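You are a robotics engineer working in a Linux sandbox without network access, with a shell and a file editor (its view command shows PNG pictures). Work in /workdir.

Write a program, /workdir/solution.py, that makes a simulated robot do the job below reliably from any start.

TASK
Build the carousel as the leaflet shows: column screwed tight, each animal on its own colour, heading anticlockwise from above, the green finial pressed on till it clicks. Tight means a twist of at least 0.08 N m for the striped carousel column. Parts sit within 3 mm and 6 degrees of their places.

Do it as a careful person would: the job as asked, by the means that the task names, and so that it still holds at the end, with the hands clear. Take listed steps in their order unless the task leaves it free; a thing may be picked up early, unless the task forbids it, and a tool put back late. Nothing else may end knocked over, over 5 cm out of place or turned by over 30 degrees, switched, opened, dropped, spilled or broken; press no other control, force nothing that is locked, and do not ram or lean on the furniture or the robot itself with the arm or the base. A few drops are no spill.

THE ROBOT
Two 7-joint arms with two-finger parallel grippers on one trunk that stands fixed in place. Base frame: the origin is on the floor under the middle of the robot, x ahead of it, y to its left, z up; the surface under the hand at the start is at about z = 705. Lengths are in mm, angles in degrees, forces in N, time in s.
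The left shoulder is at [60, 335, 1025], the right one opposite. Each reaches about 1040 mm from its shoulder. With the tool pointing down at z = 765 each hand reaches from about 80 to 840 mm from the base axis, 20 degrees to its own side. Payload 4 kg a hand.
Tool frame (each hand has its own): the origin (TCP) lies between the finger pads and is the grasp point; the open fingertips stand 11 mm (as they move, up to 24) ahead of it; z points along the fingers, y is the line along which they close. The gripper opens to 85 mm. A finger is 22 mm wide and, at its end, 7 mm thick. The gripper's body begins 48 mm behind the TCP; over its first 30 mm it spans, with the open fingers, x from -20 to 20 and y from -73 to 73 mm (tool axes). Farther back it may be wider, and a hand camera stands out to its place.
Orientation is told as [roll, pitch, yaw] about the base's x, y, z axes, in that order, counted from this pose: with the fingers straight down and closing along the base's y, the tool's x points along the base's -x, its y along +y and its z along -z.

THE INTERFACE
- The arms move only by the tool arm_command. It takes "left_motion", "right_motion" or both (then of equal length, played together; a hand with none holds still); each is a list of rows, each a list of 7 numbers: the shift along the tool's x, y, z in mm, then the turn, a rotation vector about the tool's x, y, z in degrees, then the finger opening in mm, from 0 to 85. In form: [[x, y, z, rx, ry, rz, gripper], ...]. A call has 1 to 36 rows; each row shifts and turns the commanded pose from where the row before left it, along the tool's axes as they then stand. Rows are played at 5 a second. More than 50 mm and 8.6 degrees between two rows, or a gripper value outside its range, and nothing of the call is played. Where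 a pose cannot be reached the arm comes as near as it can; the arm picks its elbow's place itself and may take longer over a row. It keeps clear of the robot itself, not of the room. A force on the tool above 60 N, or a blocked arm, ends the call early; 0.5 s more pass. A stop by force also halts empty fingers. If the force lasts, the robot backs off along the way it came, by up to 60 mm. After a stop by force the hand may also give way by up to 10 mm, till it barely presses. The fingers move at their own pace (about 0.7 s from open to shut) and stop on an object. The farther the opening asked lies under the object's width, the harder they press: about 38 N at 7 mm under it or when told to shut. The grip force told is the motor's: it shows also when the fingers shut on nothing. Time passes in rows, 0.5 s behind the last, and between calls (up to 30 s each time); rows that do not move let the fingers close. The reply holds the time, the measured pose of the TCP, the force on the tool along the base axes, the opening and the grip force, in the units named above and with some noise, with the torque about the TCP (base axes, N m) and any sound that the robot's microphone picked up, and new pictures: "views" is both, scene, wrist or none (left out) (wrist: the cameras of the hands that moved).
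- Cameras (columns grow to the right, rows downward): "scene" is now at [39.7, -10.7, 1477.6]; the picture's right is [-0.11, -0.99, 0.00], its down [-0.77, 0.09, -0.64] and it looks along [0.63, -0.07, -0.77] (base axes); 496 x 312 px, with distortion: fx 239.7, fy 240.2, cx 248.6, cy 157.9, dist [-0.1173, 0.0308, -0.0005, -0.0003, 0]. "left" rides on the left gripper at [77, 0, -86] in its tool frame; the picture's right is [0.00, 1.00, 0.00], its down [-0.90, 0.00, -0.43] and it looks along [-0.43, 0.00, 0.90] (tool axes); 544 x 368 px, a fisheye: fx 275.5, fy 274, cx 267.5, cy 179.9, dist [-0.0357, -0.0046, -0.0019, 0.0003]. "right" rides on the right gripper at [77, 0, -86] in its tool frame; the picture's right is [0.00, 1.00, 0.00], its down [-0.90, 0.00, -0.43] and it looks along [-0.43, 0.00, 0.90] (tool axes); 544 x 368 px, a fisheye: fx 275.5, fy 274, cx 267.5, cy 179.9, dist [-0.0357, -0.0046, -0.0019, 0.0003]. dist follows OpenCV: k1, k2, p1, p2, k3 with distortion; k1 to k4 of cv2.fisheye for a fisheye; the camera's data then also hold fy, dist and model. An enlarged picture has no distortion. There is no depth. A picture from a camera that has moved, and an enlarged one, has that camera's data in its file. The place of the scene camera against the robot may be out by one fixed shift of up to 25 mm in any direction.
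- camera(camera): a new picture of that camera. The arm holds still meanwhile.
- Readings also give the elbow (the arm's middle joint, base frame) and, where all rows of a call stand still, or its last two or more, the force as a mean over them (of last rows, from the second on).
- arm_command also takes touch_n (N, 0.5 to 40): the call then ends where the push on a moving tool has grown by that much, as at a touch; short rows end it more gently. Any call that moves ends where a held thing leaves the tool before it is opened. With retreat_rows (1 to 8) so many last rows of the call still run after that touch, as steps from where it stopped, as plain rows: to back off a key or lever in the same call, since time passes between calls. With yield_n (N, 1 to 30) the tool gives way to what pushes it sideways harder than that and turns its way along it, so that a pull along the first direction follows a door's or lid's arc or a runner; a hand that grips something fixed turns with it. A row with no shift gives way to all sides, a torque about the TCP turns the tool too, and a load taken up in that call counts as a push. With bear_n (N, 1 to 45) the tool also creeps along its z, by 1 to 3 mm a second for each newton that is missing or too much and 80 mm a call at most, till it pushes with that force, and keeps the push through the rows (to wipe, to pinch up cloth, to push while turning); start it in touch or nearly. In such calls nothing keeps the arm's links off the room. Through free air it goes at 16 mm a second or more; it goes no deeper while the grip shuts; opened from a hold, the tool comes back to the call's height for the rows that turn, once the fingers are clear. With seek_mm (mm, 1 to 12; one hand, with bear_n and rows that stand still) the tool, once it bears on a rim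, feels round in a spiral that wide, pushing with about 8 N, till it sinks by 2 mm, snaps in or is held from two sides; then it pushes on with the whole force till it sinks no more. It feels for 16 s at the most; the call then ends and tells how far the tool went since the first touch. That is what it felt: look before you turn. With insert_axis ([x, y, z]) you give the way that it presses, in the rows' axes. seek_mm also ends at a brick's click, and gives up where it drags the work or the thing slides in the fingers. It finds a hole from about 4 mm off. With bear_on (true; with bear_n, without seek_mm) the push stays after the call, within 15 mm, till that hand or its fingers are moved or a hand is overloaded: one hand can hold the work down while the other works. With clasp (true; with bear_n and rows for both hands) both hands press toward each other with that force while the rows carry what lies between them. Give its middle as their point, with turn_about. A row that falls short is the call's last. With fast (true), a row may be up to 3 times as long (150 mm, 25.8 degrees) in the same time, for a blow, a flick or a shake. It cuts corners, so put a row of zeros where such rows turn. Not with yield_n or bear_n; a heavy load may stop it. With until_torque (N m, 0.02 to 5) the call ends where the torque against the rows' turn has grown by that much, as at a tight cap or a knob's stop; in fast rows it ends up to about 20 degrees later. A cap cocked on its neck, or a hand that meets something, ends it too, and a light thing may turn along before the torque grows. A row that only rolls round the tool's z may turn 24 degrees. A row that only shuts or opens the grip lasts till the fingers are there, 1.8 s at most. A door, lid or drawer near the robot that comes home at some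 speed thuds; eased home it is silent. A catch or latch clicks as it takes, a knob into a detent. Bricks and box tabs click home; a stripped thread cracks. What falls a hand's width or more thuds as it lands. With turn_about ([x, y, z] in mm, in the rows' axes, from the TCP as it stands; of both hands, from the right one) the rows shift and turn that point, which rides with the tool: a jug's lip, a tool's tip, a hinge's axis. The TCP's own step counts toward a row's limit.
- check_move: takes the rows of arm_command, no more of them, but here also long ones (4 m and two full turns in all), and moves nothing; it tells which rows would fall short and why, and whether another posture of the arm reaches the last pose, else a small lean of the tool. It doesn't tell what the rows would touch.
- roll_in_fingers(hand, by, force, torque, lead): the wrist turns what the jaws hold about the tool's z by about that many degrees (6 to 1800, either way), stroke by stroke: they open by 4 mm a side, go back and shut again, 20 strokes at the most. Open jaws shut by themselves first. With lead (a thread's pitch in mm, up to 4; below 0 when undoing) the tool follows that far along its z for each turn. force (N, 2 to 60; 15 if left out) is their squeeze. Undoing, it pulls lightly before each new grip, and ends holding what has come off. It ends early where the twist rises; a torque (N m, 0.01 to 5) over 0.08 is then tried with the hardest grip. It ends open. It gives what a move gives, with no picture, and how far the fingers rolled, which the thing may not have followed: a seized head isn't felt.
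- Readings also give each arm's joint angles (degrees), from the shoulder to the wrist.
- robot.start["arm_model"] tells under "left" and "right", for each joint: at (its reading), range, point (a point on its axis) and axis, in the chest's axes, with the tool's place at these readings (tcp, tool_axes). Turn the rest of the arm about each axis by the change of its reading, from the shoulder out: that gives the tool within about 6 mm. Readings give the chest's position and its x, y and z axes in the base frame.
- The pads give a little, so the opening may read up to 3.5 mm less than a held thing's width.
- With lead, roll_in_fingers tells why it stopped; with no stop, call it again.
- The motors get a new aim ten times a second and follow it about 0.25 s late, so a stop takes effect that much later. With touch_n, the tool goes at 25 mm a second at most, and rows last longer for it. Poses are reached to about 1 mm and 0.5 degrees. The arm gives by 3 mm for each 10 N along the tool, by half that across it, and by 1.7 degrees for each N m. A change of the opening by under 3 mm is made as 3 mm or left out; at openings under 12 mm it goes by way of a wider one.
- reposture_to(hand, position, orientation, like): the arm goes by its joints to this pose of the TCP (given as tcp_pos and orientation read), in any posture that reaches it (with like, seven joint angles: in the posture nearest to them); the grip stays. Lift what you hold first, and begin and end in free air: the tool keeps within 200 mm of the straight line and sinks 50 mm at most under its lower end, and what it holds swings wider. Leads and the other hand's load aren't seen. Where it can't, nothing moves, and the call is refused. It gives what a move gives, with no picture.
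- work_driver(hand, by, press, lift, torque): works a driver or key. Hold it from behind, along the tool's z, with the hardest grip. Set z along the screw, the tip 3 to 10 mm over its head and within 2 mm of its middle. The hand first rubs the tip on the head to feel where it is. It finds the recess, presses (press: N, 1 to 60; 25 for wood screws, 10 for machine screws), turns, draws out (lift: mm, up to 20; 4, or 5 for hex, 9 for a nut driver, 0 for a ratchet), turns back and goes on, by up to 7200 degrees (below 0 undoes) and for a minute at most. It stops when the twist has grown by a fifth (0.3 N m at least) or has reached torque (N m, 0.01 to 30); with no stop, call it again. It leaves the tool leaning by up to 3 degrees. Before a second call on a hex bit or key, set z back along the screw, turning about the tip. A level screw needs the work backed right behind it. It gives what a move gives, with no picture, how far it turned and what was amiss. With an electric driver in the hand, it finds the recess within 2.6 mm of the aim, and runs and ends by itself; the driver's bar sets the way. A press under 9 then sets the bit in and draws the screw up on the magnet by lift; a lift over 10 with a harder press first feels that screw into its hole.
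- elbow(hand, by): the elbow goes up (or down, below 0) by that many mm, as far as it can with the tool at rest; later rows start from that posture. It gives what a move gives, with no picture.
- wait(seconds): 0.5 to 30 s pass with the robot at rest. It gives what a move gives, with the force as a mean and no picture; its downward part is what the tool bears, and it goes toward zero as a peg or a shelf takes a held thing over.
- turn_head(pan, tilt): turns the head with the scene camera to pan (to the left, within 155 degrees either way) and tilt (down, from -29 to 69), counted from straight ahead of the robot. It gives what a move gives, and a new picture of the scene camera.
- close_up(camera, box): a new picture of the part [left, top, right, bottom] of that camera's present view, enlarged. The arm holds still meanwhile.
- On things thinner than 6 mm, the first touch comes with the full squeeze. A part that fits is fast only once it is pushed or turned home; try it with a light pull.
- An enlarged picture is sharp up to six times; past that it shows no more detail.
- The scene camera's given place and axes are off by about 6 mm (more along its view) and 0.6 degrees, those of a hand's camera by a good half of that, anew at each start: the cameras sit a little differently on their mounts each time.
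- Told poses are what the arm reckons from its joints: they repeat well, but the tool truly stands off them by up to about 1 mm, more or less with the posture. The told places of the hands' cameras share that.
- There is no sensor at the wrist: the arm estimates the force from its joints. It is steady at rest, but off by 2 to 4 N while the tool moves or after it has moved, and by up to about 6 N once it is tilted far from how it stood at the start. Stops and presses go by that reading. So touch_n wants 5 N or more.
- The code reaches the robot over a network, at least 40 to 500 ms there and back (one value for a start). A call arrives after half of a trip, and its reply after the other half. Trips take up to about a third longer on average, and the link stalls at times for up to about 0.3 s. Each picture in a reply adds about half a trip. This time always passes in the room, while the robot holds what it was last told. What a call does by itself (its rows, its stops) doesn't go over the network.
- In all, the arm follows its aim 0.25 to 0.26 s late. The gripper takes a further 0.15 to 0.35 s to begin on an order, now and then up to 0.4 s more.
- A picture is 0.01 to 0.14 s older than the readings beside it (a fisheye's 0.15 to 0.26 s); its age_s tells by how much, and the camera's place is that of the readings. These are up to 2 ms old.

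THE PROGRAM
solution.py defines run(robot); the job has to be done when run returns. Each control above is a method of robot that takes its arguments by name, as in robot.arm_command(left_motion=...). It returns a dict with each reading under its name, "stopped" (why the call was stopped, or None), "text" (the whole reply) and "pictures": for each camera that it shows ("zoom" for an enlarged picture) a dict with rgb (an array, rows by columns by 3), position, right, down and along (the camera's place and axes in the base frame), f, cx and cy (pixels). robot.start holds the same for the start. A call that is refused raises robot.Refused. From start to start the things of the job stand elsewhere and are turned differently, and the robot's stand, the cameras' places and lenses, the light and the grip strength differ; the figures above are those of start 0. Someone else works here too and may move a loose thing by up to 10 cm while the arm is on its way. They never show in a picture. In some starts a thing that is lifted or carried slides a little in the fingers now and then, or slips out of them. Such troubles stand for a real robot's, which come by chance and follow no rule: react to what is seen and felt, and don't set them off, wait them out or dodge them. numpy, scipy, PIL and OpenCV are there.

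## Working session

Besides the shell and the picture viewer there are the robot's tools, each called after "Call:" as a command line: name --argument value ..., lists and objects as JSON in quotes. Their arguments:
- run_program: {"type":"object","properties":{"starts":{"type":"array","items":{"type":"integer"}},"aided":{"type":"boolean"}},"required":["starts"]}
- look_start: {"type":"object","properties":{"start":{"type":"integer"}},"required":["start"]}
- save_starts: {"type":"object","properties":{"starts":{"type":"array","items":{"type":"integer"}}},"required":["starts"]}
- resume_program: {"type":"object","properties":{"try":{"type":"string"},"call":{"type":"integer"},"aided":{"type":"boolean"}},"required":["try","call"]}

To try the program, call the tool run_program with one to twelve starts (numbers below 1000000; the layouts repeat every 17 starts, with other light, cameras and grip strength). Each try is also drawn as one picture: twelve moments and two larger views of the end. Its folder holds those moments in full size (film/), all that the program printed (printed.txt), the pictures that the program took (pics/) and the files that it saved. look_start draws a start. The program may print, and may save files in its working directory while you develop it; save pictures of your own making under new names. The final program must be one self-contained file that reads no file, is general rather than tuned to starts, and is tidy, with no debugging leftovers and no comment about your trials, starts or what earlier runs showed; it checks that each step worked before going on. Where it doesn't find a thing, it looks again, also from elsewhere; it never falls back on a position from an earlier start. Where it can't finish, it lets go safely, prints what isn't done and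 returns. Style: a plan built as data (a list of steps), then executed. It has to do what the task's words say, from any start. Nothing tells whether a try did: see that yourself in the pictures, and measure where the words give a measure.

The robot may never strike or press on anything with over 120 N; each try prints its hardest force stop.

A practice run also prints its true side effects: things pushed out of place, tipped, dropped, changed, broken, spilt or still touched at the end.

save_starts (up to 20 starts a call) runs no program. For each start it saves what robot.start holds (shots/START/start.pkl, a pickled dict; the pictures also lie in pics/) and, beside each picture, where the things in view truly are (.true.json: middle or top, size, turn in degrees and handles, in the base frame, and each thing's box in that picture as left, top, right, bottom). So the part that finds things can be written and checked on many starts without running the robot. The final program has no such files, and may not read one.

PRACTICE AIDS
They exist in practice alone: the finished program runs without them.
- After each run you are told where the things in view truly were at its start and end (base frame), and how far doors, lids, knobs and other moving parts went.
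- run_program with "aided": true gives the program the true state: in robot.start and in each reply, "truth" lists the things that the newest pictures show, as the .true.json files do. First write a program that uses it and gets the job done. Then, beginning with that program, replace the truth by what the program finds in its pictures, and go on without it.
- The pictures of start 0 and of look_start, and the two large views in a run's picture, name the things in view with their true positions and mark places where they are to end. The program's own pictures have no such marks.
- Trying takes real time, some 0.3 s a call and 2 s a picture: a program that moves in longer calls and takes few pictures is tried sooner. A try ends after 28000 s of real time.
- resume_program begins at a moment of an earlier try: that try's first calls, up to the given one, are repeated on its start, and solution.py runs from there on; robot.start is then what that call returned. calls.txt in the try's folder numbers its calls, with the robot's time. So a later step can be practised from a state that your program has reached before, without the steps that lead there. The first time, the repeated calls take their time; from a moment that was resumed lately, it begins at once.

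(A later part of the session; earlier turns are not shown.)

```bash
cd /workdir; ls -la dev; wc -l dev/*.py; cat dev/a_geometry.py dev/b_shapes.py
```

```text
total 192
drwxr-xr-x 3 agent agent  4096 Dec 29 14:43 .
drwxr-xr-x 8 agent agent  4096 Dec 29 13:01 ..
-rw-r--r-- 1 agent agent  2793 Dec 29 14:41 a_geometry.py
-rw-r--r-- 1 agent agent 11840 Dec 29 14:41 b_shapes.py
-rw-r--r-- 1 agent agent  2439 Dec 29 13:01 base0.py
-rw-r--r-- 1 agent agent  3112 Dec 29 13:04 base1.py
-rw-r--r-- 1 agent agent  4400 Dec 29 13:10 base2.py
-rw-r--r-- 1 agent agent 10247 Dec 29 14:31 c_vision.py
-rw-r--r-- 1 agent agent  2494 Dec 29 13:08 cal0.py
-rw-r--r-- 1 agent agent  1413 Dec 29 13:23 cal1.py
-rw-r--r-- 1 agent agent  1172 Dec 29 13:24 cal2.py
-rw-r--r-- 1 agent agent  2692 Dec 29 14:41 d_hand.py
-rw-r--r-- 1 agent agent  4607 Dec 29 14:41 d_parts.py
-rw-r--r-- 1 agent agent  1963 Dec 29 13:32 debug.py
-rw-r--r-- 1 agent agent  6542 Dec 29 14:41 e_arm.py
-rw-r--r-- 1 agent agent 12111 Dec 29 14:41 f_world.py
-rw-r--r-- 1 agent agent  1542 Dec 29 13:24 geo.py
-rw-r--r-- 1 agent agent   372 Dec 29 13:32 mkx.py
-rw-r--r-- 1 agent agent   865 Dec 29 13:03 mont.py
drwxr-xr-x 2 agent agent  4096 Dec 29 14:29 old
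-rw-r--r-- 1 agent agent  1484 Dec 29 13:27 prof0.py
-rw-r--r-- 1 agent agent  2012 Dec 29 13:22 t1.py
-rw-r--r-- 1 agent agent  3192 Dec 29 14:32 t10.py
-rw-r--r-- 1 agent agent   691 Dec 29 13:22 t2.py
-rw-r--r-- 1 agent agent  1845 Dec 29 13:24 t3.py
-rw-r--r-- 1 agent agent  1440 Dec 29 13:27 t4.py
-rw-r--r-- 1 agent agent  1032 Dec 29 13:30 t5.py
-rw-r--r-- 1 agent agent   889 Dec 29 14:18 t6.py
-rw-r--r-- 1 agent agent  1256 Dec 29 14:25 t7.py
-rw-r--r-- 1 agent agent   864 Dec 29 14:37 t8.py
-rw-r--r-- 1 agent agent  1582 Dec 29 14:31 t9.py
-rw-r--r-- 1 agent agent   568 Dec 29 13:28 truth.py
-rw-r--r-- 1 agent agent  1838 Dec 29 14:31 vt.py
-rw-r--r-- 1 agent agent  2750 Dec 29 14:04 x0.py
-rw-r--r-- 1 agent agent  4039 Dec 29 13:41 x1.py
-rw-r--r-- 1 agent agent   901 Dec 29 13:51 x2.py
-rw-r--r-- 1 agent agent  2483 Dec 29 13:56 x3.py
-rw-r--r-- 1 agent agent  1278 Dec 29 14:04 x3s.py
-rw-r--r-- 1 agent agent  3284 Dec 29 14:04 x4.py
    98 dev/a_geometry.py
   215 dev/b_shapes.py
    50 dev/base0.py
    59 dev/base1.py
    72 dev/base2.py
   187 dev/c_vision.py
    44 dev/cal0.py
    22 dev/cal1.py
    20 dev/cal2.py
    50 dev/d_hand.py
    75 dev/d_parts.py
    29 dev/debug.py
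   132 dev/e_arm.py
   201 dev/f_world.py
    26 dev/geo.py
     7 dev/mkx.py
    19 dev/mont.py
     8 dev/prof0.py
    42 dev/t1.py
    52 dev/t10.py
     9 dev/t2.py
    22 dev/t3.py
    19 dev/t4.py
    21 dev/t5.py
    16 dev/t6.py
    21 dev/t7.py
    15 dev/t8.py
    23 dev/t9.py
    14 dev/truth.py
    28 dev/vt.py
    47 dev/x0.py
    64 dev/x1.py
    18 dev/x2.py
    49 dev/x3.py
     2 dev/x3s.py
    60 dev/x4.py
  1836 total
"""Builds the toy carousel as its leaflet shows.

Every part is found by fitting a model of its edges to the hand cameras' pictures, taken with a grasp
chosen for reach and clearance, measured again in the fingers and then put on under a force guard.
Lengths are in mm, angles in degrees, forces in N.  Poses are 4 x 4 matrices in the base frame.
"""
from collections import namedtuple
from functools import lru_cache
from itertools import product

import cv2
import numpy as np
from scipy.spatial.transform import Rotation

# ------------------------------------------------------------------------------------------ geometry

X, Y, Z = np.eye(3)
DOWN = np.diag([-1.0, 1.0, -1.0])  # the tool's axes with the fingers straight down
inv, norm = np.linalg.inv, np.linalg.norm


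def rot(vector):
    return Rotation.from_rotvec(np.array(vector, float), degrees=True).as_matrix()


def rotvec(matrix):
    return Rotation.from_matrix(matrix).as_rotvec(degrees=True)


def frame(position=(0, 0, 0), axes=np.eye(3)):
    pose = np.eye(4)
    pose[:3, :3], pose[:3, 3] = axes, position
    return pose


def apply(pose, points):
    return np.asarray(points, float) @ pose[:3, :3].T + pose[:3, 3]


def shifted(pose, shift):
    return frame(shift) @ pose


def turned(pose, vector, pivot):
    return frame(pivot, rot(vector)) @ frame(-np.asarray(pivot, float)) @ pose


def unit(vectors):
    return vectors / (norm(vectors, axis=-1, keepdims=True) + 1e-12)


def wrap(angle, period=360):
    return (angle + period / 2) % period - period / 2


def bearing(vector):
    return np.degrees(np.arctan2(vector[..., 1], vector[..., 0]))


def radial(angle):
    angle = np.radians(angle)
    return np.stack([np.cos(angle), np.sin(angle), 0 * angle], -1)


def swing(start, end):
    """The rotation vector of the shortest turn that takes one direction to another."""
    axis = np.cross(start, end)
    return unit(axis) * np.degrees(np.arctan2(norm(axis), start @ end))


def tilt(pose):
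    return norm(swing(Z, pose[:3, 2]))


def heading(pose):
    """The turn about the vertical that is left of a pose once it is set upright."""
    return bearing(rot(swing(pose[:3, 2], Z)) @ pose[:3, 0])


def upright(position, yaw=0.0):
    return frame(position, rot(yaw * Z))


def angle_between(first, second):
    return np.degrees(np.arccos(np.clip((unit(first) * unit(second)).sum(-1), -1, 1)))


def apart(first, second):
    """The distance and the angle between two poses."""
    cosine = ((first[:3, :3] * second[:3, :3]).sum() - 1) / 2
    return norm(first[:3, 3] - second[:3, 3]), np.degrees(np.arccos(np.clip(cosine, -1, 1)))


def attitude(yaw, pitch=0.0):
    """The tool's axes at a yaw; a pitch leans the tool away from its camera's side."""
    return rot(yaw * Z) @ rot(pitch * Y) @ DOWN


# -------------------------------------------------------------------------------------------- shapes

# Colours as log(red / green), log(blue / green), which shade and brightness hardly change.
PAINTS = {'red': (1.05, -0.25), 'pink': (0.5, 0.08), 'orange': (0.57, -0.88), 'yellow': (0.24, -1.15),
          'green': (-0.55, -0.65), 'teal': (-0.8, -0.1), 'blue': (-0.5, 0.38), 'white': (0.03, -0.07),
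          'wood': (0.19, -0.4)}
CHANNELS = list(PAINTS) + ['light', 'tray']


def stroke(corners, spacing, closed=True):
    """Points along a line through corners, with their tangents."""
    corners = np.asarray(corners, float)
    points, tangents = [], []
    for a, b in zip(corners, np.roll(corners, -1, 0) if closed else corners[1:]):
        count = max(1, round(norm(b - a) / spacing))
        points.append(a + np.outer((np.arange(count) + 0.5) / count, b - a))
        tangents.append(np.tile(unit(b - a), (count, 1)))
    return np.vstack(points), np.vstack(tangents)


def arc(centre, radius, start=0, end=360, spacing=1.5):
    count = max(8, round(abs(np.radians(end - start)) * radius / spacing))
    return np.asarray(centre, float) + radius * radial(np.linspace(start, end, count + 1))


class Shape:
    """A solid, turned about z or (given a width) cut out of a board, and the edges seen on it.

    The section is listed anticlockwise as (radius or x, z).  An edge sample holds its place, its tangent,
    the way to its coloured side, and the normals of the faces that meet there.
    """
    GRID, MARGIN = 0.25, 30

    def __init__(self, section, paint, width=None):
        self.section, self.paint, self.width = np.array(section, float), paint, width
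        whole = self.section if width else np.vstack([self.section, self.section[::-1] * [-1, 1]])
        self.corner = whole.min(0) - self.MARGIN
        size = np.ceil((np.ptp(whole, axis=0) + 2 * self.MARGIN) / self.GRID).astype(int)
        solid = np.zeros(size[::-1], np.uint8)
        cv2.fillPoly(solid, [np.round((whole - self.corner) / self.GRID).astype(np.int32)], 1)
        outer, inner = (cv2.distanceTransform(mask, cv2.DIST_L2, 5) for mask in (1 - solid, solid))
        self.field = (outer - inner) * self.GRID
        line = np.vstack([self.section, stroke(self.section, 4)[0]])
        if width:
            self.skin = np.vstack([np.insert(line, 1, y, 1) for y in np.linspace(-width / 2, width / 2, 5)])
        else:
            self.skin = np.vstack([arc(z * Z, r, spacing=max(3, r / 6)) for r, z in line if r > 0])
        self.centre = (self.skin.min(0) + self.skin.max(0)) / 2
        self.radius = norm(self.skin - self.centre, axis=1).max()
        self.edges, self.channels, self.drawn = np.zeros((0, 5, 3)), np.zeros(0, int), np.zeros(0, bool)

    def distance(self, points):
        """The signed distance from the solid, up to about MARGIN."""
        across = points[..., 0] if self.width else np.hypot(points[..., 0], points[..., 1])
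        i, j = (np.clip(np.round((v - self.corner[k]) / self.GRID), 0, self.field.shape[1 - k] - 1).astype(int)
                for k, v in enumerate((across, points[..., 2])))
        return np.maximum(self.field[j, i], abs(points[..., 1]) - self.width / 2) if self.width else self.field[j, i]

    def crossed(self, points, eye):
        """Whether the solid lies in front of each point as seen from an eye, and whether behind it."""
        sight = unit(eye - points)
        nearest = np.einsum('ij,ij->i', self.centre - points, sight)
        near = norm(points + nearest[:, None] * sight - self.centre, axis=1) < self.radius
        steps = nearest[near] + np.arange(-self.radius, self.radius, 2.0)[:, None]
        inside = self.distance(points[near] + steps[..., None] * sight[near]) < -0.5
        result = np.zeros((2, len(points)), bool)
        result[:, near] = (inside & (steps > 1)).any(0), (inside & (steps < -1)).any(0)
        return result

    def hides(self, points, eye):
        return self.crossed(points, eye)[0]

    def add(self, channel, points, tangents, first, second=None):
        """With two normals an edge counts where it is on the outline; with one it is drawn on that face."""
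        inward = np.cross(first, tangents) if second is None else -(first + second)
        edges = np.stack(np.broadcast_arrays(points, tangents, unit(inward), first,
                                             first if second is None else second), -2).reshape(-1, 5, 3)
        self.edges = np.vstack([self.edges, edges])
        self.channels = np.append(self.channels, np.full(len(edges), CHANNELS.index(channel)))
        self.drawn = np.append(self.drawn, np.full(len(edges), second is None))

    def draw(self, channel, corners, normal=Z, spacing=1.5):
        """A line on a face, with the channel high on its left."""
        self.add(channel, *stroke(corners, spacing, closed=False), normal)
        return self

    def outline(self, channel=None, heights=(-1, 999), spacing=1.2):
        channel = channel or self.paint
        corners = np.insert(self.section, 1, 0, 1)
        sides = unit(np.roll(corners, -1, 0) - corners)
        normals = np.cross(Y, sides)
        for k, (corner, normal, before) in enumerate(zip(corners, normals, np.roll(normals, 1, 0))):
            points, tangents = stroke([corner, corners[(k + 1) % len(corners)]], spacing, closed=False)
            keep = (points[:, 2] >= heights[0]) & (points[:, 2] <= heights[1])
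            convex = before @ sides[k] < -1e-3 and heights[0] <= corner[2] <= heights[1]
            if self.width:
                for side in (-Y, Y):
                    self.add(channel, points + side * self.width / 2, tangents, side, normal)
                if convex:
                    ends = [corner - Y * self.width / 2, corner + Y * self.width / 2]
                    self.add(channel, *stroke(ends, spacing, closed=False), before, normal)
                continue
            for angle in np.arange(0, 360, 4) if abs(normal[0]) > 1e-3 and points[0, 0] > 0 else []:
                turn, back, on = (rot((angle + d) * Z) for d in (0, -2, 2))
                self.add(channel, points[keep] @ turn.T, tangents[keep] @ turn.T, back @ normal, on @ normal)
            if convex and corner[0] > 0:
                out = arc([0, 0, 0], corner[0], spacing=spacing)[:-1] / corner[0]
                self.add(channel, corner[0] * out + corner[2] * Z, np.cross(Z, out),
                         before[0] * out + before[2] * Z, normal[0] * out + normal[2] * Z)
        return self


def board(length, width, height, paint='wood'):
    return Shape([(-length / 2, 0), (length / 2, 0), (length / 2, height), (-length / 2, height)], paint, width)


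class Rim(Shape):
    """The wall round a tray."""

    def __init__(self):
        super().__init__(board(260, 300, 14).section, 'tray', 300)
        self.outline(spacing=6)
        self.skin = np.vstack([stroke([(x, y, 14), (-x, y, 14), (-x, -y, 14), (x, -y, 14)], 4)[0]
                               for x, y in ((130, 150), (122, 142))])

    def distance(self, points):
        return np.maximum(super().distance(points), (np.array([122, 142]) - abs(points[..., :2])).min(-1))


def animal(section, paint):
    shape = Shape(section, paint, width=20).outline()
    back = shape.skin[(abs(shape.skin[:, 0]) < 7) & (shape.skin[:, 1] == 0) & (shape.skin[:, 2] > 20)]
    back = back[np.argsort(back[:, 0])]
    bore = arc([0, 0, 0], 4.4, 360, 0, spacing=1.5)
    bore[:, 2] = np.interp(bore[:, 0], back[:, 0], back[:, 2])
    return shape.draw('light', bore)


def foot():
    return Shape([(0, 0), (61, 0), (66, 3.3), (66, 14.5), (20, 20), (7, 20), (7, 61), (4, 61), (4, 72), (0, 72)],
                 'teal').outline(heights=(0, 19), spacing=2)


def ring():
    shape = Shape([(7.4, 0), (19, 0), (20, 1), (20, 11), (19, 12), (7.4, 12)], 'orange').outline(spacing=0.8)
    return shape.draw('light', arc(12 * Z, 7.4, 360, 0, 1.5))


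def platform():
    shape = Shape([(0, 0), (75, 0), (75, 14), (16, 14), (16, 28), (0, 28)], 'white').outline(heights=(0, 14), spacing=3)
    patch = np.vstack([arc([53, 0, 14], 19, 160, 420), [[61, 17.2, 14], [42.7, 32, 14], [36.5, 9.4, 14]]])
    for angle, paint in zip(range(0, 360, 90), PATCHES):
        turn = rot(angle * Z).T
        shape.draw(paint, patch @ turn).draw(paint, arc([53, 0, 14], 5.7, 360, 0) @ turn)
    return shape


def column():
    shape = Shape([(0, 0), (13, 0), (13, 62), (12, 63), (4.5, 63), (4.5, 101), (3, 101), (3, 109), (0, 109)], 'red')
    out = radial(np.arange(0, 360, 5))
    for low in 5.8 + 15 * np.arange(4):
        shape.outline(heights=(low + 1.5, low + 4.5), spacing=0.7)
        for height, way in ((low, 1), (low + 6, -1)):
            shape.add('red', 13 * out + height * Z, way * np.cross(Z, out), out)
    return shape


def canopy():
    shape = Shape([(0, 0), (74, 0), (74, 8), (42, 8), (13, 26), (13, 38), (0, 38)], 'red')
    angles = np.arange(0, 360, 1.5)
    rim, along = stroke((72.4 + 2.2 * abs(np.sin(np.radians(8 * angles))))[:, None] * radial(angles), 3)
    for face, height in ((-Z, 0), (Z, 8)):
        shape.add('red', rim + height * Z, along, face, np.cross(along, Z))
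    for angle in range(0, 360, 45):
        white = [13.3 * radial(angle + 33.75) + 26 * Z, *arc(8.6 * Z, 42, angle + 33.75, angle + 11.25),
                 13.3 * radial(angle + 11.25) + 26 * Z]
        shape.draw('red', white, unit(18 * radial(angle + 22.5) + 29 * Z))
    for angle in range(0, 360, 90):
        shape.draw('light', arc(53 * radial(angle) + 8 * Z, 4.9, 360, 0, 0.8))
    return shape


def pole():
    return Shape([(0, 0), (2.6, 0), (4, 1.5), (4, 98.5), (2.6, 100), (0, 100)], 'yellow').outline(spacing=0.8)


def finial():
    return Shape([(0, 0), (8.8, 0), (8.8, 9.3), (11.6, 16), (11.5, 18.7), (8, 25), (1, 27.2), (0, 27.2)],
                 'green').outline(spacing=0.6)


PATCHES = ['red', 'yellow', 'blue', 'pink']  # anticlockwise round the platform

# The animals' side views as x, z pairs, the nose toward +x and the bore along x = 0.
PROFILES = {
    'dog': [(-19.9, 0), (-10.2, 0), (-10.2, 9.2), (-2.2, 8.9), (2.8, 9.2), (9, 10.1), (9, 0), (17.8, 0), (17.8, 21.8),
            (21.1, 23), (22.8, 24.2), (29.7, 24.9), (29.7, 30.8), (25.9, 31.9), (24.5, 34.9), (22, 36.9), (18.6, 37.8),
            (14.9, 37.9), (11, 42), (10.3, 36.6), (8.5, 32.4), (8.5, 25.7), (1.1, 26.6), (-4.7, 26.8), (-12.2, 25.7),
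            (-18.9, 23), (-25.1, 32.3), (-27.9, 30.8), (-22.1, 16.1), (-19.9, 14.3)],
    'duck': [(-14.7, 0), (13.2, 0), (16.4, 6.3), (19, 9.3), (19.9, 12.7), (19, 16.2), (19.8, 23.5), (22.8, 27),
             (29.9, 28.8), (29.9, 30.5), (21.9, 33.2), (20.3, 36.2), (17.8, 38.2), (14, 39), (10.3, 37.8), (7.8, 34.9),
             (7, 30.8), (8, 26.6), (9.6, 23), (4, 24.1), (-1.8, 24.5), (-9.3, 23.9), (-16.1, 22), (-27.6, 27.8),
             (-23.3, 14.5), (-23.7, 12.7), (-22.9, 9.3), (-19.7, 5.9), (-17.2, 4.5)],
    'fish': [(-14.8, 0), (16.9, 0), (13.7, 7.8), (18.5, 9.2), (23.5, 11.7), (26.8, 15.2), (27.8, 19.2), (26.8, 22.6),
             (23.5, 26.2), (20.2, 28.2), (16.2, 29.4), (11, 35.8), (10.3, 30.5), (4.8, 30.8), (-1.9, 30.5),
             (-8.2, 28.9), (-13.2, 26.4), (-17.2, 22.7), (-27.9, 31.8), (-27.9, 6.9), (-17.2, 15.3), (-13.3, 11.8),
             (-9.2, 9.6)],
    'rabbit': [(-16.9, 0), (20.7, 0), (18.8, 5.8), (17, 6.4), (17.8, 11.4), (18.2, 15.6), (21.5, 16.1), (24.8, 17.6),
               (27.3, 20.6), (28.2, 24.1), (27.3, 27.7), (24.8, 30.6), (21.5, 31.9), (17.8, 32.1), (17.7, 38.1),
               (16.3, 42.3), (14, 44.7), (11.9, 43.1), (10.7, 38.9), (10.5, 33.9), (11.3, 28.9), (9.4, 24.1),
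               (3.2, 25.9), (-3.5, 26.6), (-10.2, 25.8), (-16, 23.1), (-20.2, 19.4), (-21.8, 15.8), (-24.8, 15.4),
               (-27, 13.5), (-28, 10.6), (-27, 7.7), (-24.8, 6), (-22.2, 5.8), (-19.3, 7.1), (-16.9, 4.9)],
}
```

```bash
cd /workdir; cat dev/c_vision.py dev/d_hand.py dev/d_parts.py
```

```text
# -------------------------------------------------------------------------------------------- vision

Fit = namedtuple('Fit', 'pose share count')  # share: the part of the edges in view that was found


def remap(image, pixels):
    return cv2.remap(image, pixels.astype(np.float32), None, cv2.INTER_LINEAR, borderMode=cv2.BORDER_REPLICATE)


def grid(reach, step, first=X, second=Y):
    steps = np.arange(-(reach // step), reach // step + 1) * step
    return np.array([a * first + b * second for a, b in product(steps, steps)])


class View:
    """What a camera at a pose can see.  An enlarged picture may be aimed off the camera's axis."""

    def __init__(self, picture, camera, aim=np.eye(3)):
        self.picture, self.camera, self.aim = picture, camera, aim
        self.focal = np.array([picture['f'], picture.get('fy', picture['f'])])
        self.middle = np.array([picture['cx'], picture['cy']])
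        self.size = np.array(picture['rgb'].shape[1::-1])
        self.blockers = []  # (shape or hand, pose)

    def project(self, points, camera=None):
        local = apply(inv((self.camera if camera is None else camera) @ frame(axes=self.aim)), points)
        off = np.hypot(local[..., 0], local[..., 1]) + 1e-9
        if self.picture.get('model') == 'fisheye':
            angle = np.minimum(np.arctan2(off, local[..., 2]), 1.5)
            spread = angle * np.polyval([*self.picture['dist'][::-1], 1], angle ** 2)
        else:
            spread = off / np.maximum(local[..., 2], 1e-3)
        return self.middle + self.focal * local[..., :2] * (spread / off)[..., None]

    def scale(self, points):
        """Pixels per mm."""
        return self.focal[0] / norm(points - self.camera[:3, 3], axis=-1)

    def sees(self, points):
        pixels = self.project(points) - self.size / 2
        seen = (abs(pixels) < self.size / 2 - 5).all(1)
        if self.picture.get('model') == 'fisheye':
            seen &= norm(pixels, axis=1) < 0.48 * self.size[0]
        for body, pose in self.blockers:
            seen[seen] = ~body.hides(apply(inv(pose), points[seen]), apply(inv(pose), self.camera[:3, 3]))
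        return seen

    def facing(self, shape, pose, most):
        """The indices of the edge samples that are on the outline or on a face turned to the camera."""
        sight = unit(apply(inv(pose), self.camera[:3, 3]) - shape.edges[:, 0])
        first, second, along = (np.einsum('ij,ij->i', sight, shape.edges[:, k]) for k in (3, 4, 1))
        index = np.flatnonzero(np.where(shape.drawn, first > 0.15, first * second < 0) & (abs(along) < 0.97))
        return index[::1 + len(index) // most]

    def edges(self, shape, pose, most=700):
        """The indices of the edge samples in plain view, their pixels and their inward normals."""
        index = self.facing(shape, pose, most)
        front, behind = shape.crossed(shape.edges[index, 0], apply(inv(pose), self.camera[:3, 3]))
        index = index[~front & (shape.drawn[index] | ~behind)]
        index = index[self.sees(apply(pose, shape.edges[index, 0]))]
        points, tangents, inward = (shape.edges[index, k] for k in range(3))
        pixels, ahead, inside = (self.project(apply(pose, points + 0.1 * step)) for step in (0, tangents, inward))
        normals = unit(ahead - pixels) @ [[0, 1], [-1, 0]]
        return index, pixels, normals * np.sign(np.einsum('ij,ij->i', normals, inside - pixels))[:, None]


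class Shot(View):
    """A picture that was taken."""

    def __init__(self, picture, camera, aim=np.eye(3)):
        super().__init__(picture, camera, aim)
        self.rgb = cv2.GaussianBlur(picture['rgb'].astype(np.float32), (0, 0), 0.7)
        self.logs = np.log(cv2.GaussianBlur(self.rgb, (0, 0), 0.8) + 6)
        self.maps = {}

    def channel(self, name):
        """For a paint: 1 where the picture has it, falling to 0 at each of the other paints."""
        if name not in self.maps:
            colour = self.logs[..., ::2] - self.logs[..., 1:2]
            if name == 'light':
                values = self.logs.max(2)
            elif name == 'tray':  # the trays are a little pinker than the table
                values = np.clip(4 * colour.sum(2), -2.5, 0.5)
            else:
                own = np.array(PAINTS[name])
                values = np.clip(np.min([(colour - other) @ (own - other) / norm(own - other) ** 2
                                         for key, other in PAINTS.items() if key != name], 0), 0, 1.2)
            self.maps[name] = values.astype(np.float32)
        return self.maps[name]

    def sample(self, channels, pixels):
        """Values at pixels (one row for each edge sample), each row in its own channel."""
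        values = np.zeros(pixels.shape[:2], np.float32)
        for index in np.unique(channels):
            rows = channels == index
            values[rows] = remap(self.channel(CHANNELS[index]), pixels[rows])
        return values

    def seek(self, channels, pixels, normals, reach):
        """How far along its normal the picture's edge lies from each sample (pixels); nan where there is none."""
        steps = np.arange(-np.ceil(reach.max()) - 5, np.ceil(reach.max()) + 5.1, 0.5)
        lines = pixels[:, None] + steps[:, None] * normals[:, None]
        values = self.sample(channels, lines)
        rise = np.pad(values[:, 10:] - values[:, :-10], ((0, 0), (5, 5))) * (abs(steps) <= reach[:, None])
        best = np.clip(np.argmax(rise * (1 - 0.3 * abs(steps) / reach[:, None]), 1), 7, len(steps) - 8)
        rows = np.arange(len(best))
        colours = remap(self.rgb, lines[rows[:, None], best[:, None] + np.arange(-7, 8)])
        change = colours[:, -3:].mean(1) - colours[:, :3].mean(1)
        slope = np.maximum(np.einsum('ijk,ik->ij', np.diff(colours, axis=1), change), 0) ** 2 + 1e-9
        found = steps[best] + slope @ (np.arange(14) - 6.5) * 0.5 / slope.sum(1)
        return np.where(rise[rows, best] > 0.2, found, np.nan)

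    def spots(self, paint, level, size, count):
        """The places at a level over the table where a blotch of this paint, of about this size, shows best."""
        points = np.stack(np.meshgrid(np.arange(*TABLE[0], 3.0), np.arange(*TABLE[1], 3.0), [level]), -1)[:, :, 0]
        painted = np.clip(2 * remap(self.channel(paint), self.project(points)) - 0.6, 0, 1)
        inner, outer = (cv2.GaussianBlur(painted, (0, 0), k * size / 3) for k in (0.35, 0.8))
        response = inner - outer
        peaks = (response == cv2.dilate(response, np.ones((int(size / 6) * 2 + 1,) * 2))) & (response > 0.02)
        found = points[peaks][np.argsort(-response[peaks])]
        return found[self.sees(found)][:count]


def search(shape, shot, poses, shifts, blur=2.5):
    """Each of poses moved by the shift that suits the picture best, with its score; the best come first."""
    ranked = []
    for pose in poses:
        index, _, normals = shot.edges(shape, pose, most=160)
        if len(index) < 12:
            continue
        points = apply(pose, shape.edges[index, 0])
        pixels, side = shot.project(points[:, None] + shifts), (blur * shot.scale(points)[:, None] * normals)[:, None]
        inner, outer = (shot.sample(shape.channels[index], pixels + way * side) for way in (1, -1))
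        scores = np.clip(inner - outer, -0.7, 0.7).sum(0) / (len(index) + 10)
        ranked.append((scores.max(), shifted(pose, shifts[scores.argmax()])))
    return sorted(ranked, key=lambda entry: -entry[0])


def fit(shape, shots, guess, spread, reach=3.0, about=None, mount=None):
    """Refines a pose by the edges in the shots.

    spread: how far the guess may be out, along and about the axes of the frame about (the base's axes
    at the shape's centre if none is given).  Given a mount, the camera's place on the hand is refined
    too: mount is changed in place, and the shots' cameras with it.
    """
    about = frame(apply(guess, shape.centre)) if about is None else about
    spread = np.array([*spread, *([] if mount is None else [8, 8, 8, 1, 1, 1]), 0.15], float)
    change, cameras = np.zeros(len(spread)), [shot.camera for shot in shots]

    def state(change):
        shift = np.eye(4) if mount is None else frame(change[6:9], rot(change[9:12]))
        return about @ frame(change[:3], rot(change[3:6])) @ inv(about) @ guess, shift

    for width in [reach, *np.geomspace(reach, 0.8, 5)]:
        pose, shift = state(change)
        trials = [state(change + 0.01 * step) for step in np.eye(len(change))]
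        rows, total = [np.zeros((0, len(change) + 3))], 0
        for shot, camera in zip(shots, cameras):
            shot.camera = camera @ shift
            index, pixels, normals = shot.edges(shape, pose)
            total += len(index)
            if len(index):
                points = shape.edges[index, 0]
                scale = shot.scale(apply(pose, points))
                miss = shot.seek(shape.channels[index], pixels, normals, np.maximum(width * scale, 2.5)) / scale
                moved = np.array([shot.project(apply(p, points), camera @ s) for p, s in trials])
                slope = np.einsum('kij,ij->ik', moved - pixels, normals) / 0.01 / scale[:, None]
                slope[:, -1] = 1  # the last unknown is how much thinner the picture draws all things
                trust = np.full(len(index), min(1, 60 / len(index)))  # neighbouring samples err together
                rows.append(np.column_stack([slope, miss - change[-1], np.maximum(0.5, 1 / scale), trust]))
        rows = np.vstack(rows)
        rows = rows[np.isfinite(rows[:, -3])]
        slope, (miss, slack, trust), step = rows[:, :-3], rows[:, -3:].T, np.zeros(len(change))
        for _ in range(4):
            weight = trust * 4 / slack ** 2 / (1 + ((miss - slope @ step) / np.maximum(0.4 * width, slack)) ** 2) ** 2
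            step = np.linalg.solve(slope.T * weight @ slope + np.diag(spread ** -2.0),
                                   slope.T * weight @ miss - change / spread ** 2)
        change += step
    pose, shift = state(change)
    for shot, camera in zip(shots, cameras):
        shot.camera = camera @ shift
    if mount is not None:
        mount[:] = mount @ shift
    count = int((abs(miss - slope @ step) < slack).sum())
    return Fit(pose, count / max(total, 1), count)


# ---------------------------------------------------------------------------------------------- hand

def fingertip(opening):
    """How far the fingertips stand ahead of the TCP: they swing forward as they close."""
    return 11 + 0.95 * (np.sqrt(57.1 ** 2 - (opening / 2 - 4.9) ** 2) - 43)


def bar(start, end, *half):
    """A box from one point to another: its pose and its half sizes."""
    start, end = np.array(start, float), np.array(end, float)
    along = unit(end - start)
    across = X if along[0] == 0 else np.cross(Y, along)
    return frame((start + end) / 2, np.stack([across, np.cross(along, across), along], 1)), [*half, norm(end - start) / 2]


@lru_cache(None)
class Hand:
    """The gripper with its camera and wrist at one opening, as boxes in the tool's frame."""

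    def __init__(self, opening):
        half, tip = opening / 2, fingertip(opening)
        links = [((half + 3.5, tip), (half + 3.5, tip - 38), 11, 3.5),
                 ((half + 10.5, tip - 6), (half + 10.5, tip - 42), 7.5, 4),
                 ((half + 1, tip - 47), (half + 29, tip - 48), 14, 7),
                 ((half + 23, tip - 47), (59 + opening / 9, -74 - opening / 6), 14, 7),
                 ((half + 7.7, tip - 47), (12.7, -80), 19, 6.5)]
        boxes = [bar((0, side * a[0], a[1]), (0, side * b[0], b[1]), *size) for a, b, *size in links for side in (1, -1)]
        boxes += [bar((0, 0, -49), (0, 0, -70), 14, 30), bar((0, 0, -70), (0, 0, -100), 14, 46),
                  bar((0, 0, -98), (0, 0, -350), 40, 40), bar((-43, 0, -82), (-43, 0, -122), 13, 15),
                  bar((75, 0, -82), (86, 0, -107), 14, 14), bar((36, 0, -118), (70, 0, -102), 7, 7),
                  bar((60, 0, -130), (60, 0, -172), 22, 52)]
        self.frames = np.array([inv(pose) for pose, _ in boxes])
        self.sizes = np.array([size for _, size in boxes])[:, None]
        self.corners = np.vstack([apply(pose, np.array(list(product((-1, 1), repeat=3))) * size) for pose, size in boxes])

    def local(self, points):
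        return points @ self.frames[:, :3, :3].transpose(0, 2, 1) + self.frames[:, None, :3, 3]

    def distance(self, points):
        over = abs(self.local(points)) - self.sizes
        return (norm(np.maximum(over, 0), axis=2) + np.minimum(over.max(2), 0)).min(0)

    def hides(self, points, eye, margin=1.2):
        """Which points the fingers and the palm hide from an eye."""
        start = self.local(eye[None])[:12]
        way = self.local(points)[:12] - start + 1e-9
        ends = np.stack([(side * (self.sizes[:12] + margin) - start) / way for side in (1, -1)])
        return (np.maximum(ends.min(0).max(2), 0) < np.minimum(ends.max(0).min(2), 1)).any(0)


# --------------------------------------------------------------------------------------------- parts

TABLE, TABLE_Z = ((380, 960), (-760, 620)), 705  # where things are looked for, and the height of the top
RIM, TRAY_FLOOR, RACK = Rim(), board(260, 300, 6), board(200, 30, 20)

# The pads close along closing on a line of the part: centre, and half its length along line either way.
Pinch = namedtuple('Pinch', 'centre closing line half width')
# pose: the tool in the part's frame with the fingertips at the pinch's centre; bites: how much farther
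# they may go, deepest first, each with the length of line that then lies on the pads.
Grasp = namedtuple('Grasp', 'pose width bites')


def round_pinches(low, high, width):
    return [Pinch((low + high) / 2 * Z, radial(angle), Z, (high - low) / 2, width) for angle in range(0, 180, 15)]


def animal_pinches(tail, nose, head):
    """From nose to tail, which leaves the bore free, and by the cheeks."""
    tail, nose, head = (np.insert(np.array(point, float), 1, 0) for point in (tail, nose, head))
    return [Pinch((tail + nose) / 2, unit(nose - tail), Y, 10, norm(nose - tail)), Pinch(head, Y, Z, 6, 20)]


def grasps_of(pinch):
    for lean, side in product((0, 5, 10, 15, 20, 25, 30, 37, 45, 53, 60), (1, -1)):
        for way in {lean, -lean}:
            ahead = rot(way * pinch.closing) @ unit(pinch.closing[2] * pinch.closing - Z)
            axes = np.stack([np.cross(side * pinch.closing, ahead), side * pinch.closing, ahead], 1)
            line = np.outer(np.arange(0.25 - pinch.half, pinch.half, 0.5), pinch.line @ axes)
            bites = [(bite, ((abs(line[:, 0]) < 11) & (line[:, 2] < bite)).sum() / 2) for bite in np.arange(13, -9, -1.5)]
            yield Grasp(frame(pinch.centre - fingertip(pinch.width) * ahead, axes), pinch.width,
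                        [(bite, length) for bite, length in bites if length >= 5])


class Part:
    """A kind of part.

    seat: its place in the frame of the carousel (under the foot's middle, x toward the red patch);
    entry: how far above its seat it comes free; proud: how far above it rests till it is driven home;
    period: the turn after which it looks the same (0 if round); turns: the ways round it may sit;
    lying: turns that lay it on its side; aslant: how far off its axis it has to be seen from.
    """

    def __init__(self, shape, pinches, seat, entry, proud=0, period=0, turns=range(0, 360, 15), lying=(), aslant=0):
        self.shape, self.seat, self.entry, self.proud = shape, seat, entry, proud
        self.period, self.turns, self.aslant = period, turns, aslant
        self.grasps = [grasp for pinch in pinches for grasp in grasps_of(pinch)
                       if angle_between(apply(grasp.pose, [77, 0, -86]) - shape.centre, Z) >= aslant]
        self.yaws = np.arange(0, period or 1, 6 if shape.radius > 60 else 15)
        self.rests = [self.rest(yaw * Z) for yaw in self.yaws]
        self.rests += [self.rest(yaw * Z, turn) for turn in lying for yaw in range(0, 360, 8 if aslant else 15)]

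    def rest(self, yaw, turn=(0, 0, 0)):
        """The part's pose with its centre over the origin, as it rests on the plane z = 0."""
        pose = frame(axes=rot(yaw) @ rot(turn))
        return shifted(pose, [*-apply(pose, self.shape.centre)[:2], -apply(pose, self.shape.skin)[:, 2].min()])


POLES = [f'{paint} pole' for paint in PATCHES]
ANIMALS = {'dog': [(-27.9, 30.8), (29.7, 30.8), (17, 30)], 'duck': [(-27.6, 28), (29.9, 29), (14, 31)],
           'fish': [(-27.9, 19.2), (27.8, 19.2), (16, 20)], 'rabbit': [(-27.8, 9), (27.9, 26.5), (19, 25)]}
PARTS = {
    'foot': Part(foot(), round_pinches(42, 60, 14), upright(0 * Z), 0),
    'ring': Part(ring(), round_pinches(1, 11, 40), upright(20 * Z), 52),
    'platform': Part(platform(), round_pinches(15, 28, 32), upright(32 * Z), 40, period=360),
    'column': Part(column(), round_pinches(47, 62, 26), upright(61 * Z), 11, proud=6.3, lying=[90 * Y], aslant=22),
    **{name: Part(pole(), round_pinches(74, 98, 8), upright(53 * radial(90 * k) + 35 * Z), 11, lying=[90 * Y], aslant=22)
       for k, name in enumerate(POLES)},
    **{name: Part(animal(PROFILES[name], PATCHES[k]), animal_pinches(*ANIMALS[name]),
                  upright(53 * radial(90 * k) + 46 * Z, 90 * k + 90), 89, period=360, turns=[0], lying=[90 * X, -90 * X])
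       for k, name in enumerate(ANIMALS)},
    'canopy': Part(canopy(), round_pinches(27, 38, 26), upright(123.5 * Z), 46.5, period=90, turns=range(0, 360, 90)),
    'finial': Part(finial(), round_pinches(11, 23, 23), upright(161.5 * Z), 8.5, proud=4, lying=[81 * Y]),
}
```

```bash
cd /workdir; cat dev/e_arm.py
```

```text
# ----------------------------------------------------------------------------------------------- arm

class Trouble(Exception):
    """A step did not go as it should."""


def camera_pose(picture):
    axes = np.array([picture['right'], picture['down'], picture['along']], float).T
    return frame(picture['position'], Rotation.from_matrix(axes).as_matrix())


def tool_yaw(poses):
    """The tool's turn about the vertical that is left once its lean is taken out."""
    x, z = poses[..., :3, 0], poses[..., :3, 2]
    return bearing(-x - x[..., 2:] / (1.0001 - z[..., 2:]) * z)


def clear_way(tool):
    """The steepest way up that keeps the pads in their planes."""
    return unit(Z - tool[2, 1] * tool[:3, 1])


class Arm:
    UPPER, FORE, WRIST = 421, 314, 309.5  # shoulder to elbow, elbow to wrist, wrist to TCP
    LONGEST, SHORTEST = 728, 290  # from the shoulder to the wrist

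    def __init__(self, robot, side):
        self.robot, self.side, self.sign = robot, side, 1 if side == 'left' else -1
        self.shoulder = np.array([60, 335 * self.sign, 1025])
        self.heard = ''
        self.read(robot.start)
        self.gap = min(self.opening, 85)
        self.lens = robot.start['pictures'][side]
        self.told_mount, self.correction = inv(self.pose) @ camera_pose(self.lens), np.eye(4)
        self.holds, self.held, self.width = None, None, None  # the part in the fingers, its pose there, its width

    @property
    def mount(self):
        return self.told_mount @ self.correction

    def read(self, reply):
        def reading(name):
            return np.array(reply[f'{self.side}_{name}'], float)
        turn = Rotation.from_euler('xyz', reading('orientation'), degrees=True).as_matrix()
        self.pose, self.opening = frame(reading('tcp_pos'), turn @ DOWN), float(reading('opening'))
        self.force, self.torque, self.joints = reading('contact_force'), reading('ft_torque'), reading('joint angles')
        self.heard += ''.join(line for line in reply['text'].splitlines() if line.startswith('heard'))
        return reply

    def wrist(self, poses):
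        return poses[..., :3, 3] - self.WRIST * poses[..., :3, 2] - self.shoulder

    def roll(self, poses):
        """About what the last joint reads."""
        return wrap(160 - self.sign * (tool_yaw(poses) - bearing(self.wrist(poses)))) + 20

    def strain(self, poses):
        """A cost for how awkward poses are to the arm; infinite out of its reach."""
        wrist = self.wrist(poses)
        span = norm(wrist, axis=-1)
        slope = np.arcsin(wrist[..., 2] / span) - np.arccos(
            np.clip((span ** 2 + self.FORE ** 2 - self.UPPER ** 2) / (2 * span * self.FORE), -1, 1))
        forearm = np.cos(slope)[..., None] * radial(bearing(wrist)) + np.sin(slope)[..., None] * Z
        bend, roll = angle_between(forearm, poses[..., :3, 2]), abs(self.roll(poses))
        cost = (angle_between(poses[..., :3, 2], -Z) + 0.05 * roll + 0.5 * np.maximum(roll - 140, 0)
                + 0.4 * np.maximum(span - 695, 0) + np.maximum(30 - bend, 0))
        return np.where((span < self.LONGEST) & (span > self.SHORTEST) & (bend > 12) & (bend < 112), cost, np.inf)

    def drawn_in(self, pose):
        """The pose, moved level toward the shoulder if it is out of reach."""
        wrist = self.wrist(pose)
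        excess = norm(wrist[:2]) - np.sqrt((self.LONGEST - 3) ** 2 - wrist[2] ** 2)
        return shifted(pose, -max(excess, 0) * radial(bearing(wrist)))

    def path(self, end, start=None, step=45.0):
        """Poses along the straight line, with the turn taken the way that the last joint allows."""
        start = self.pose if start is None else start
        yaw, lean, end_lean = tool_yaw(start), swing(-Z, start[:3, 2]), swing(-Z, end[:3, 2])
        turn, shift = wrap(tool_yaw(end) - yaw), end[:3, 3] - start[:3, 3]
        if abs(turn) > 25:
            roll = self.joints[6] + wrap(self.roll(start) - self.joints[6])
            roll -= self.sign * (turn - wrap(bearing(self.wrist(end)) - bearing(self.wrist(start))))
            turn -= self.sign * 360 * round((self.roll(end) - roll) / 360)
        count = int(np.ceil(max(norm(shift) / step, np.hypot(turn, norm(end_lean - lean)) / 8.1, 1)))
        return [frame(start[:3, 3] + t * shift, rot(lean + t * (end_lean - lean)) @ attitude(yaw + t * turn))
                for t in np.arange(1, count + 1) / count]

    def play(self, rows, **options):
        """Plays rows of a shift and a turn; false if the call was stopped."""
        rows = [[*map(float, row), float(self.gap)] for row in rows]
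        for first in range(0, len(rows), 36):
            reply = self.read(self.robot.arm_command(**{f'{self.side}_motion': rows[first:first + 36]}, **options))
            DEBUG.call(self, reply, len(rows), options)
            if self.holds and self.opening < max(self.width - 9, 2):
                self.holds = None
                raise Trouble('it slipped out of the fingers')
            if reply['stopped']:
                return False
        return True

    def follow(self, poses, **options):
        steps = [inv(a) @ b for a, b in zip([self.pose] + poses, poses)]
        return self.play([[*step[:3, 3], *rotvec(step[:3, :3])] for step in steps], **options)

    def move(self, pose, step=45.0, **options):
        return self.follow(self.path(pose, step=step), **options)

    def shift(self, shift, step=25.0, **options):
        return self.move(shifted(self.pose, shift), step, **options)

    def grip(self, gap):
        self.gap = float(np.clip(gap, 0, 85))
        self.play(np.zeros((1, 6)))

    def shot(self, centre=None, radius=None):
        """A picture from the hand's camera: the whole view, or enlarged on a ball."""
        if centre is None:
            picture = self.read(self.robot.camera(camera=self.side))['pictures'][self.side]
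        else:
            view = View(self.lens, self.pose @ self.mount)
            half = np.clip(radius * view.scale(centre) * 1.05, 45, 180)
            middle = np.clip(view.project(centre), half, view.size - half)
            box = [*map(float, middle - half), *map(float, middle + half)]
            picture = self.read(self.robot.close_up(camera=self.side, box=box))['pictures']['zoom']
        told = camera_pose(picture)
        aim = (self.pose @ self.told_mount)[:3, :3].T @ told[:3, :3]
        shot = Shot(picture, told @ frame(axes=aim.T) @ self.correction, aim)
        shot.hand = [(Hand(round(self.opening)), self.pose)]
        DEBUG.shot(self, shot)
        return shot
```

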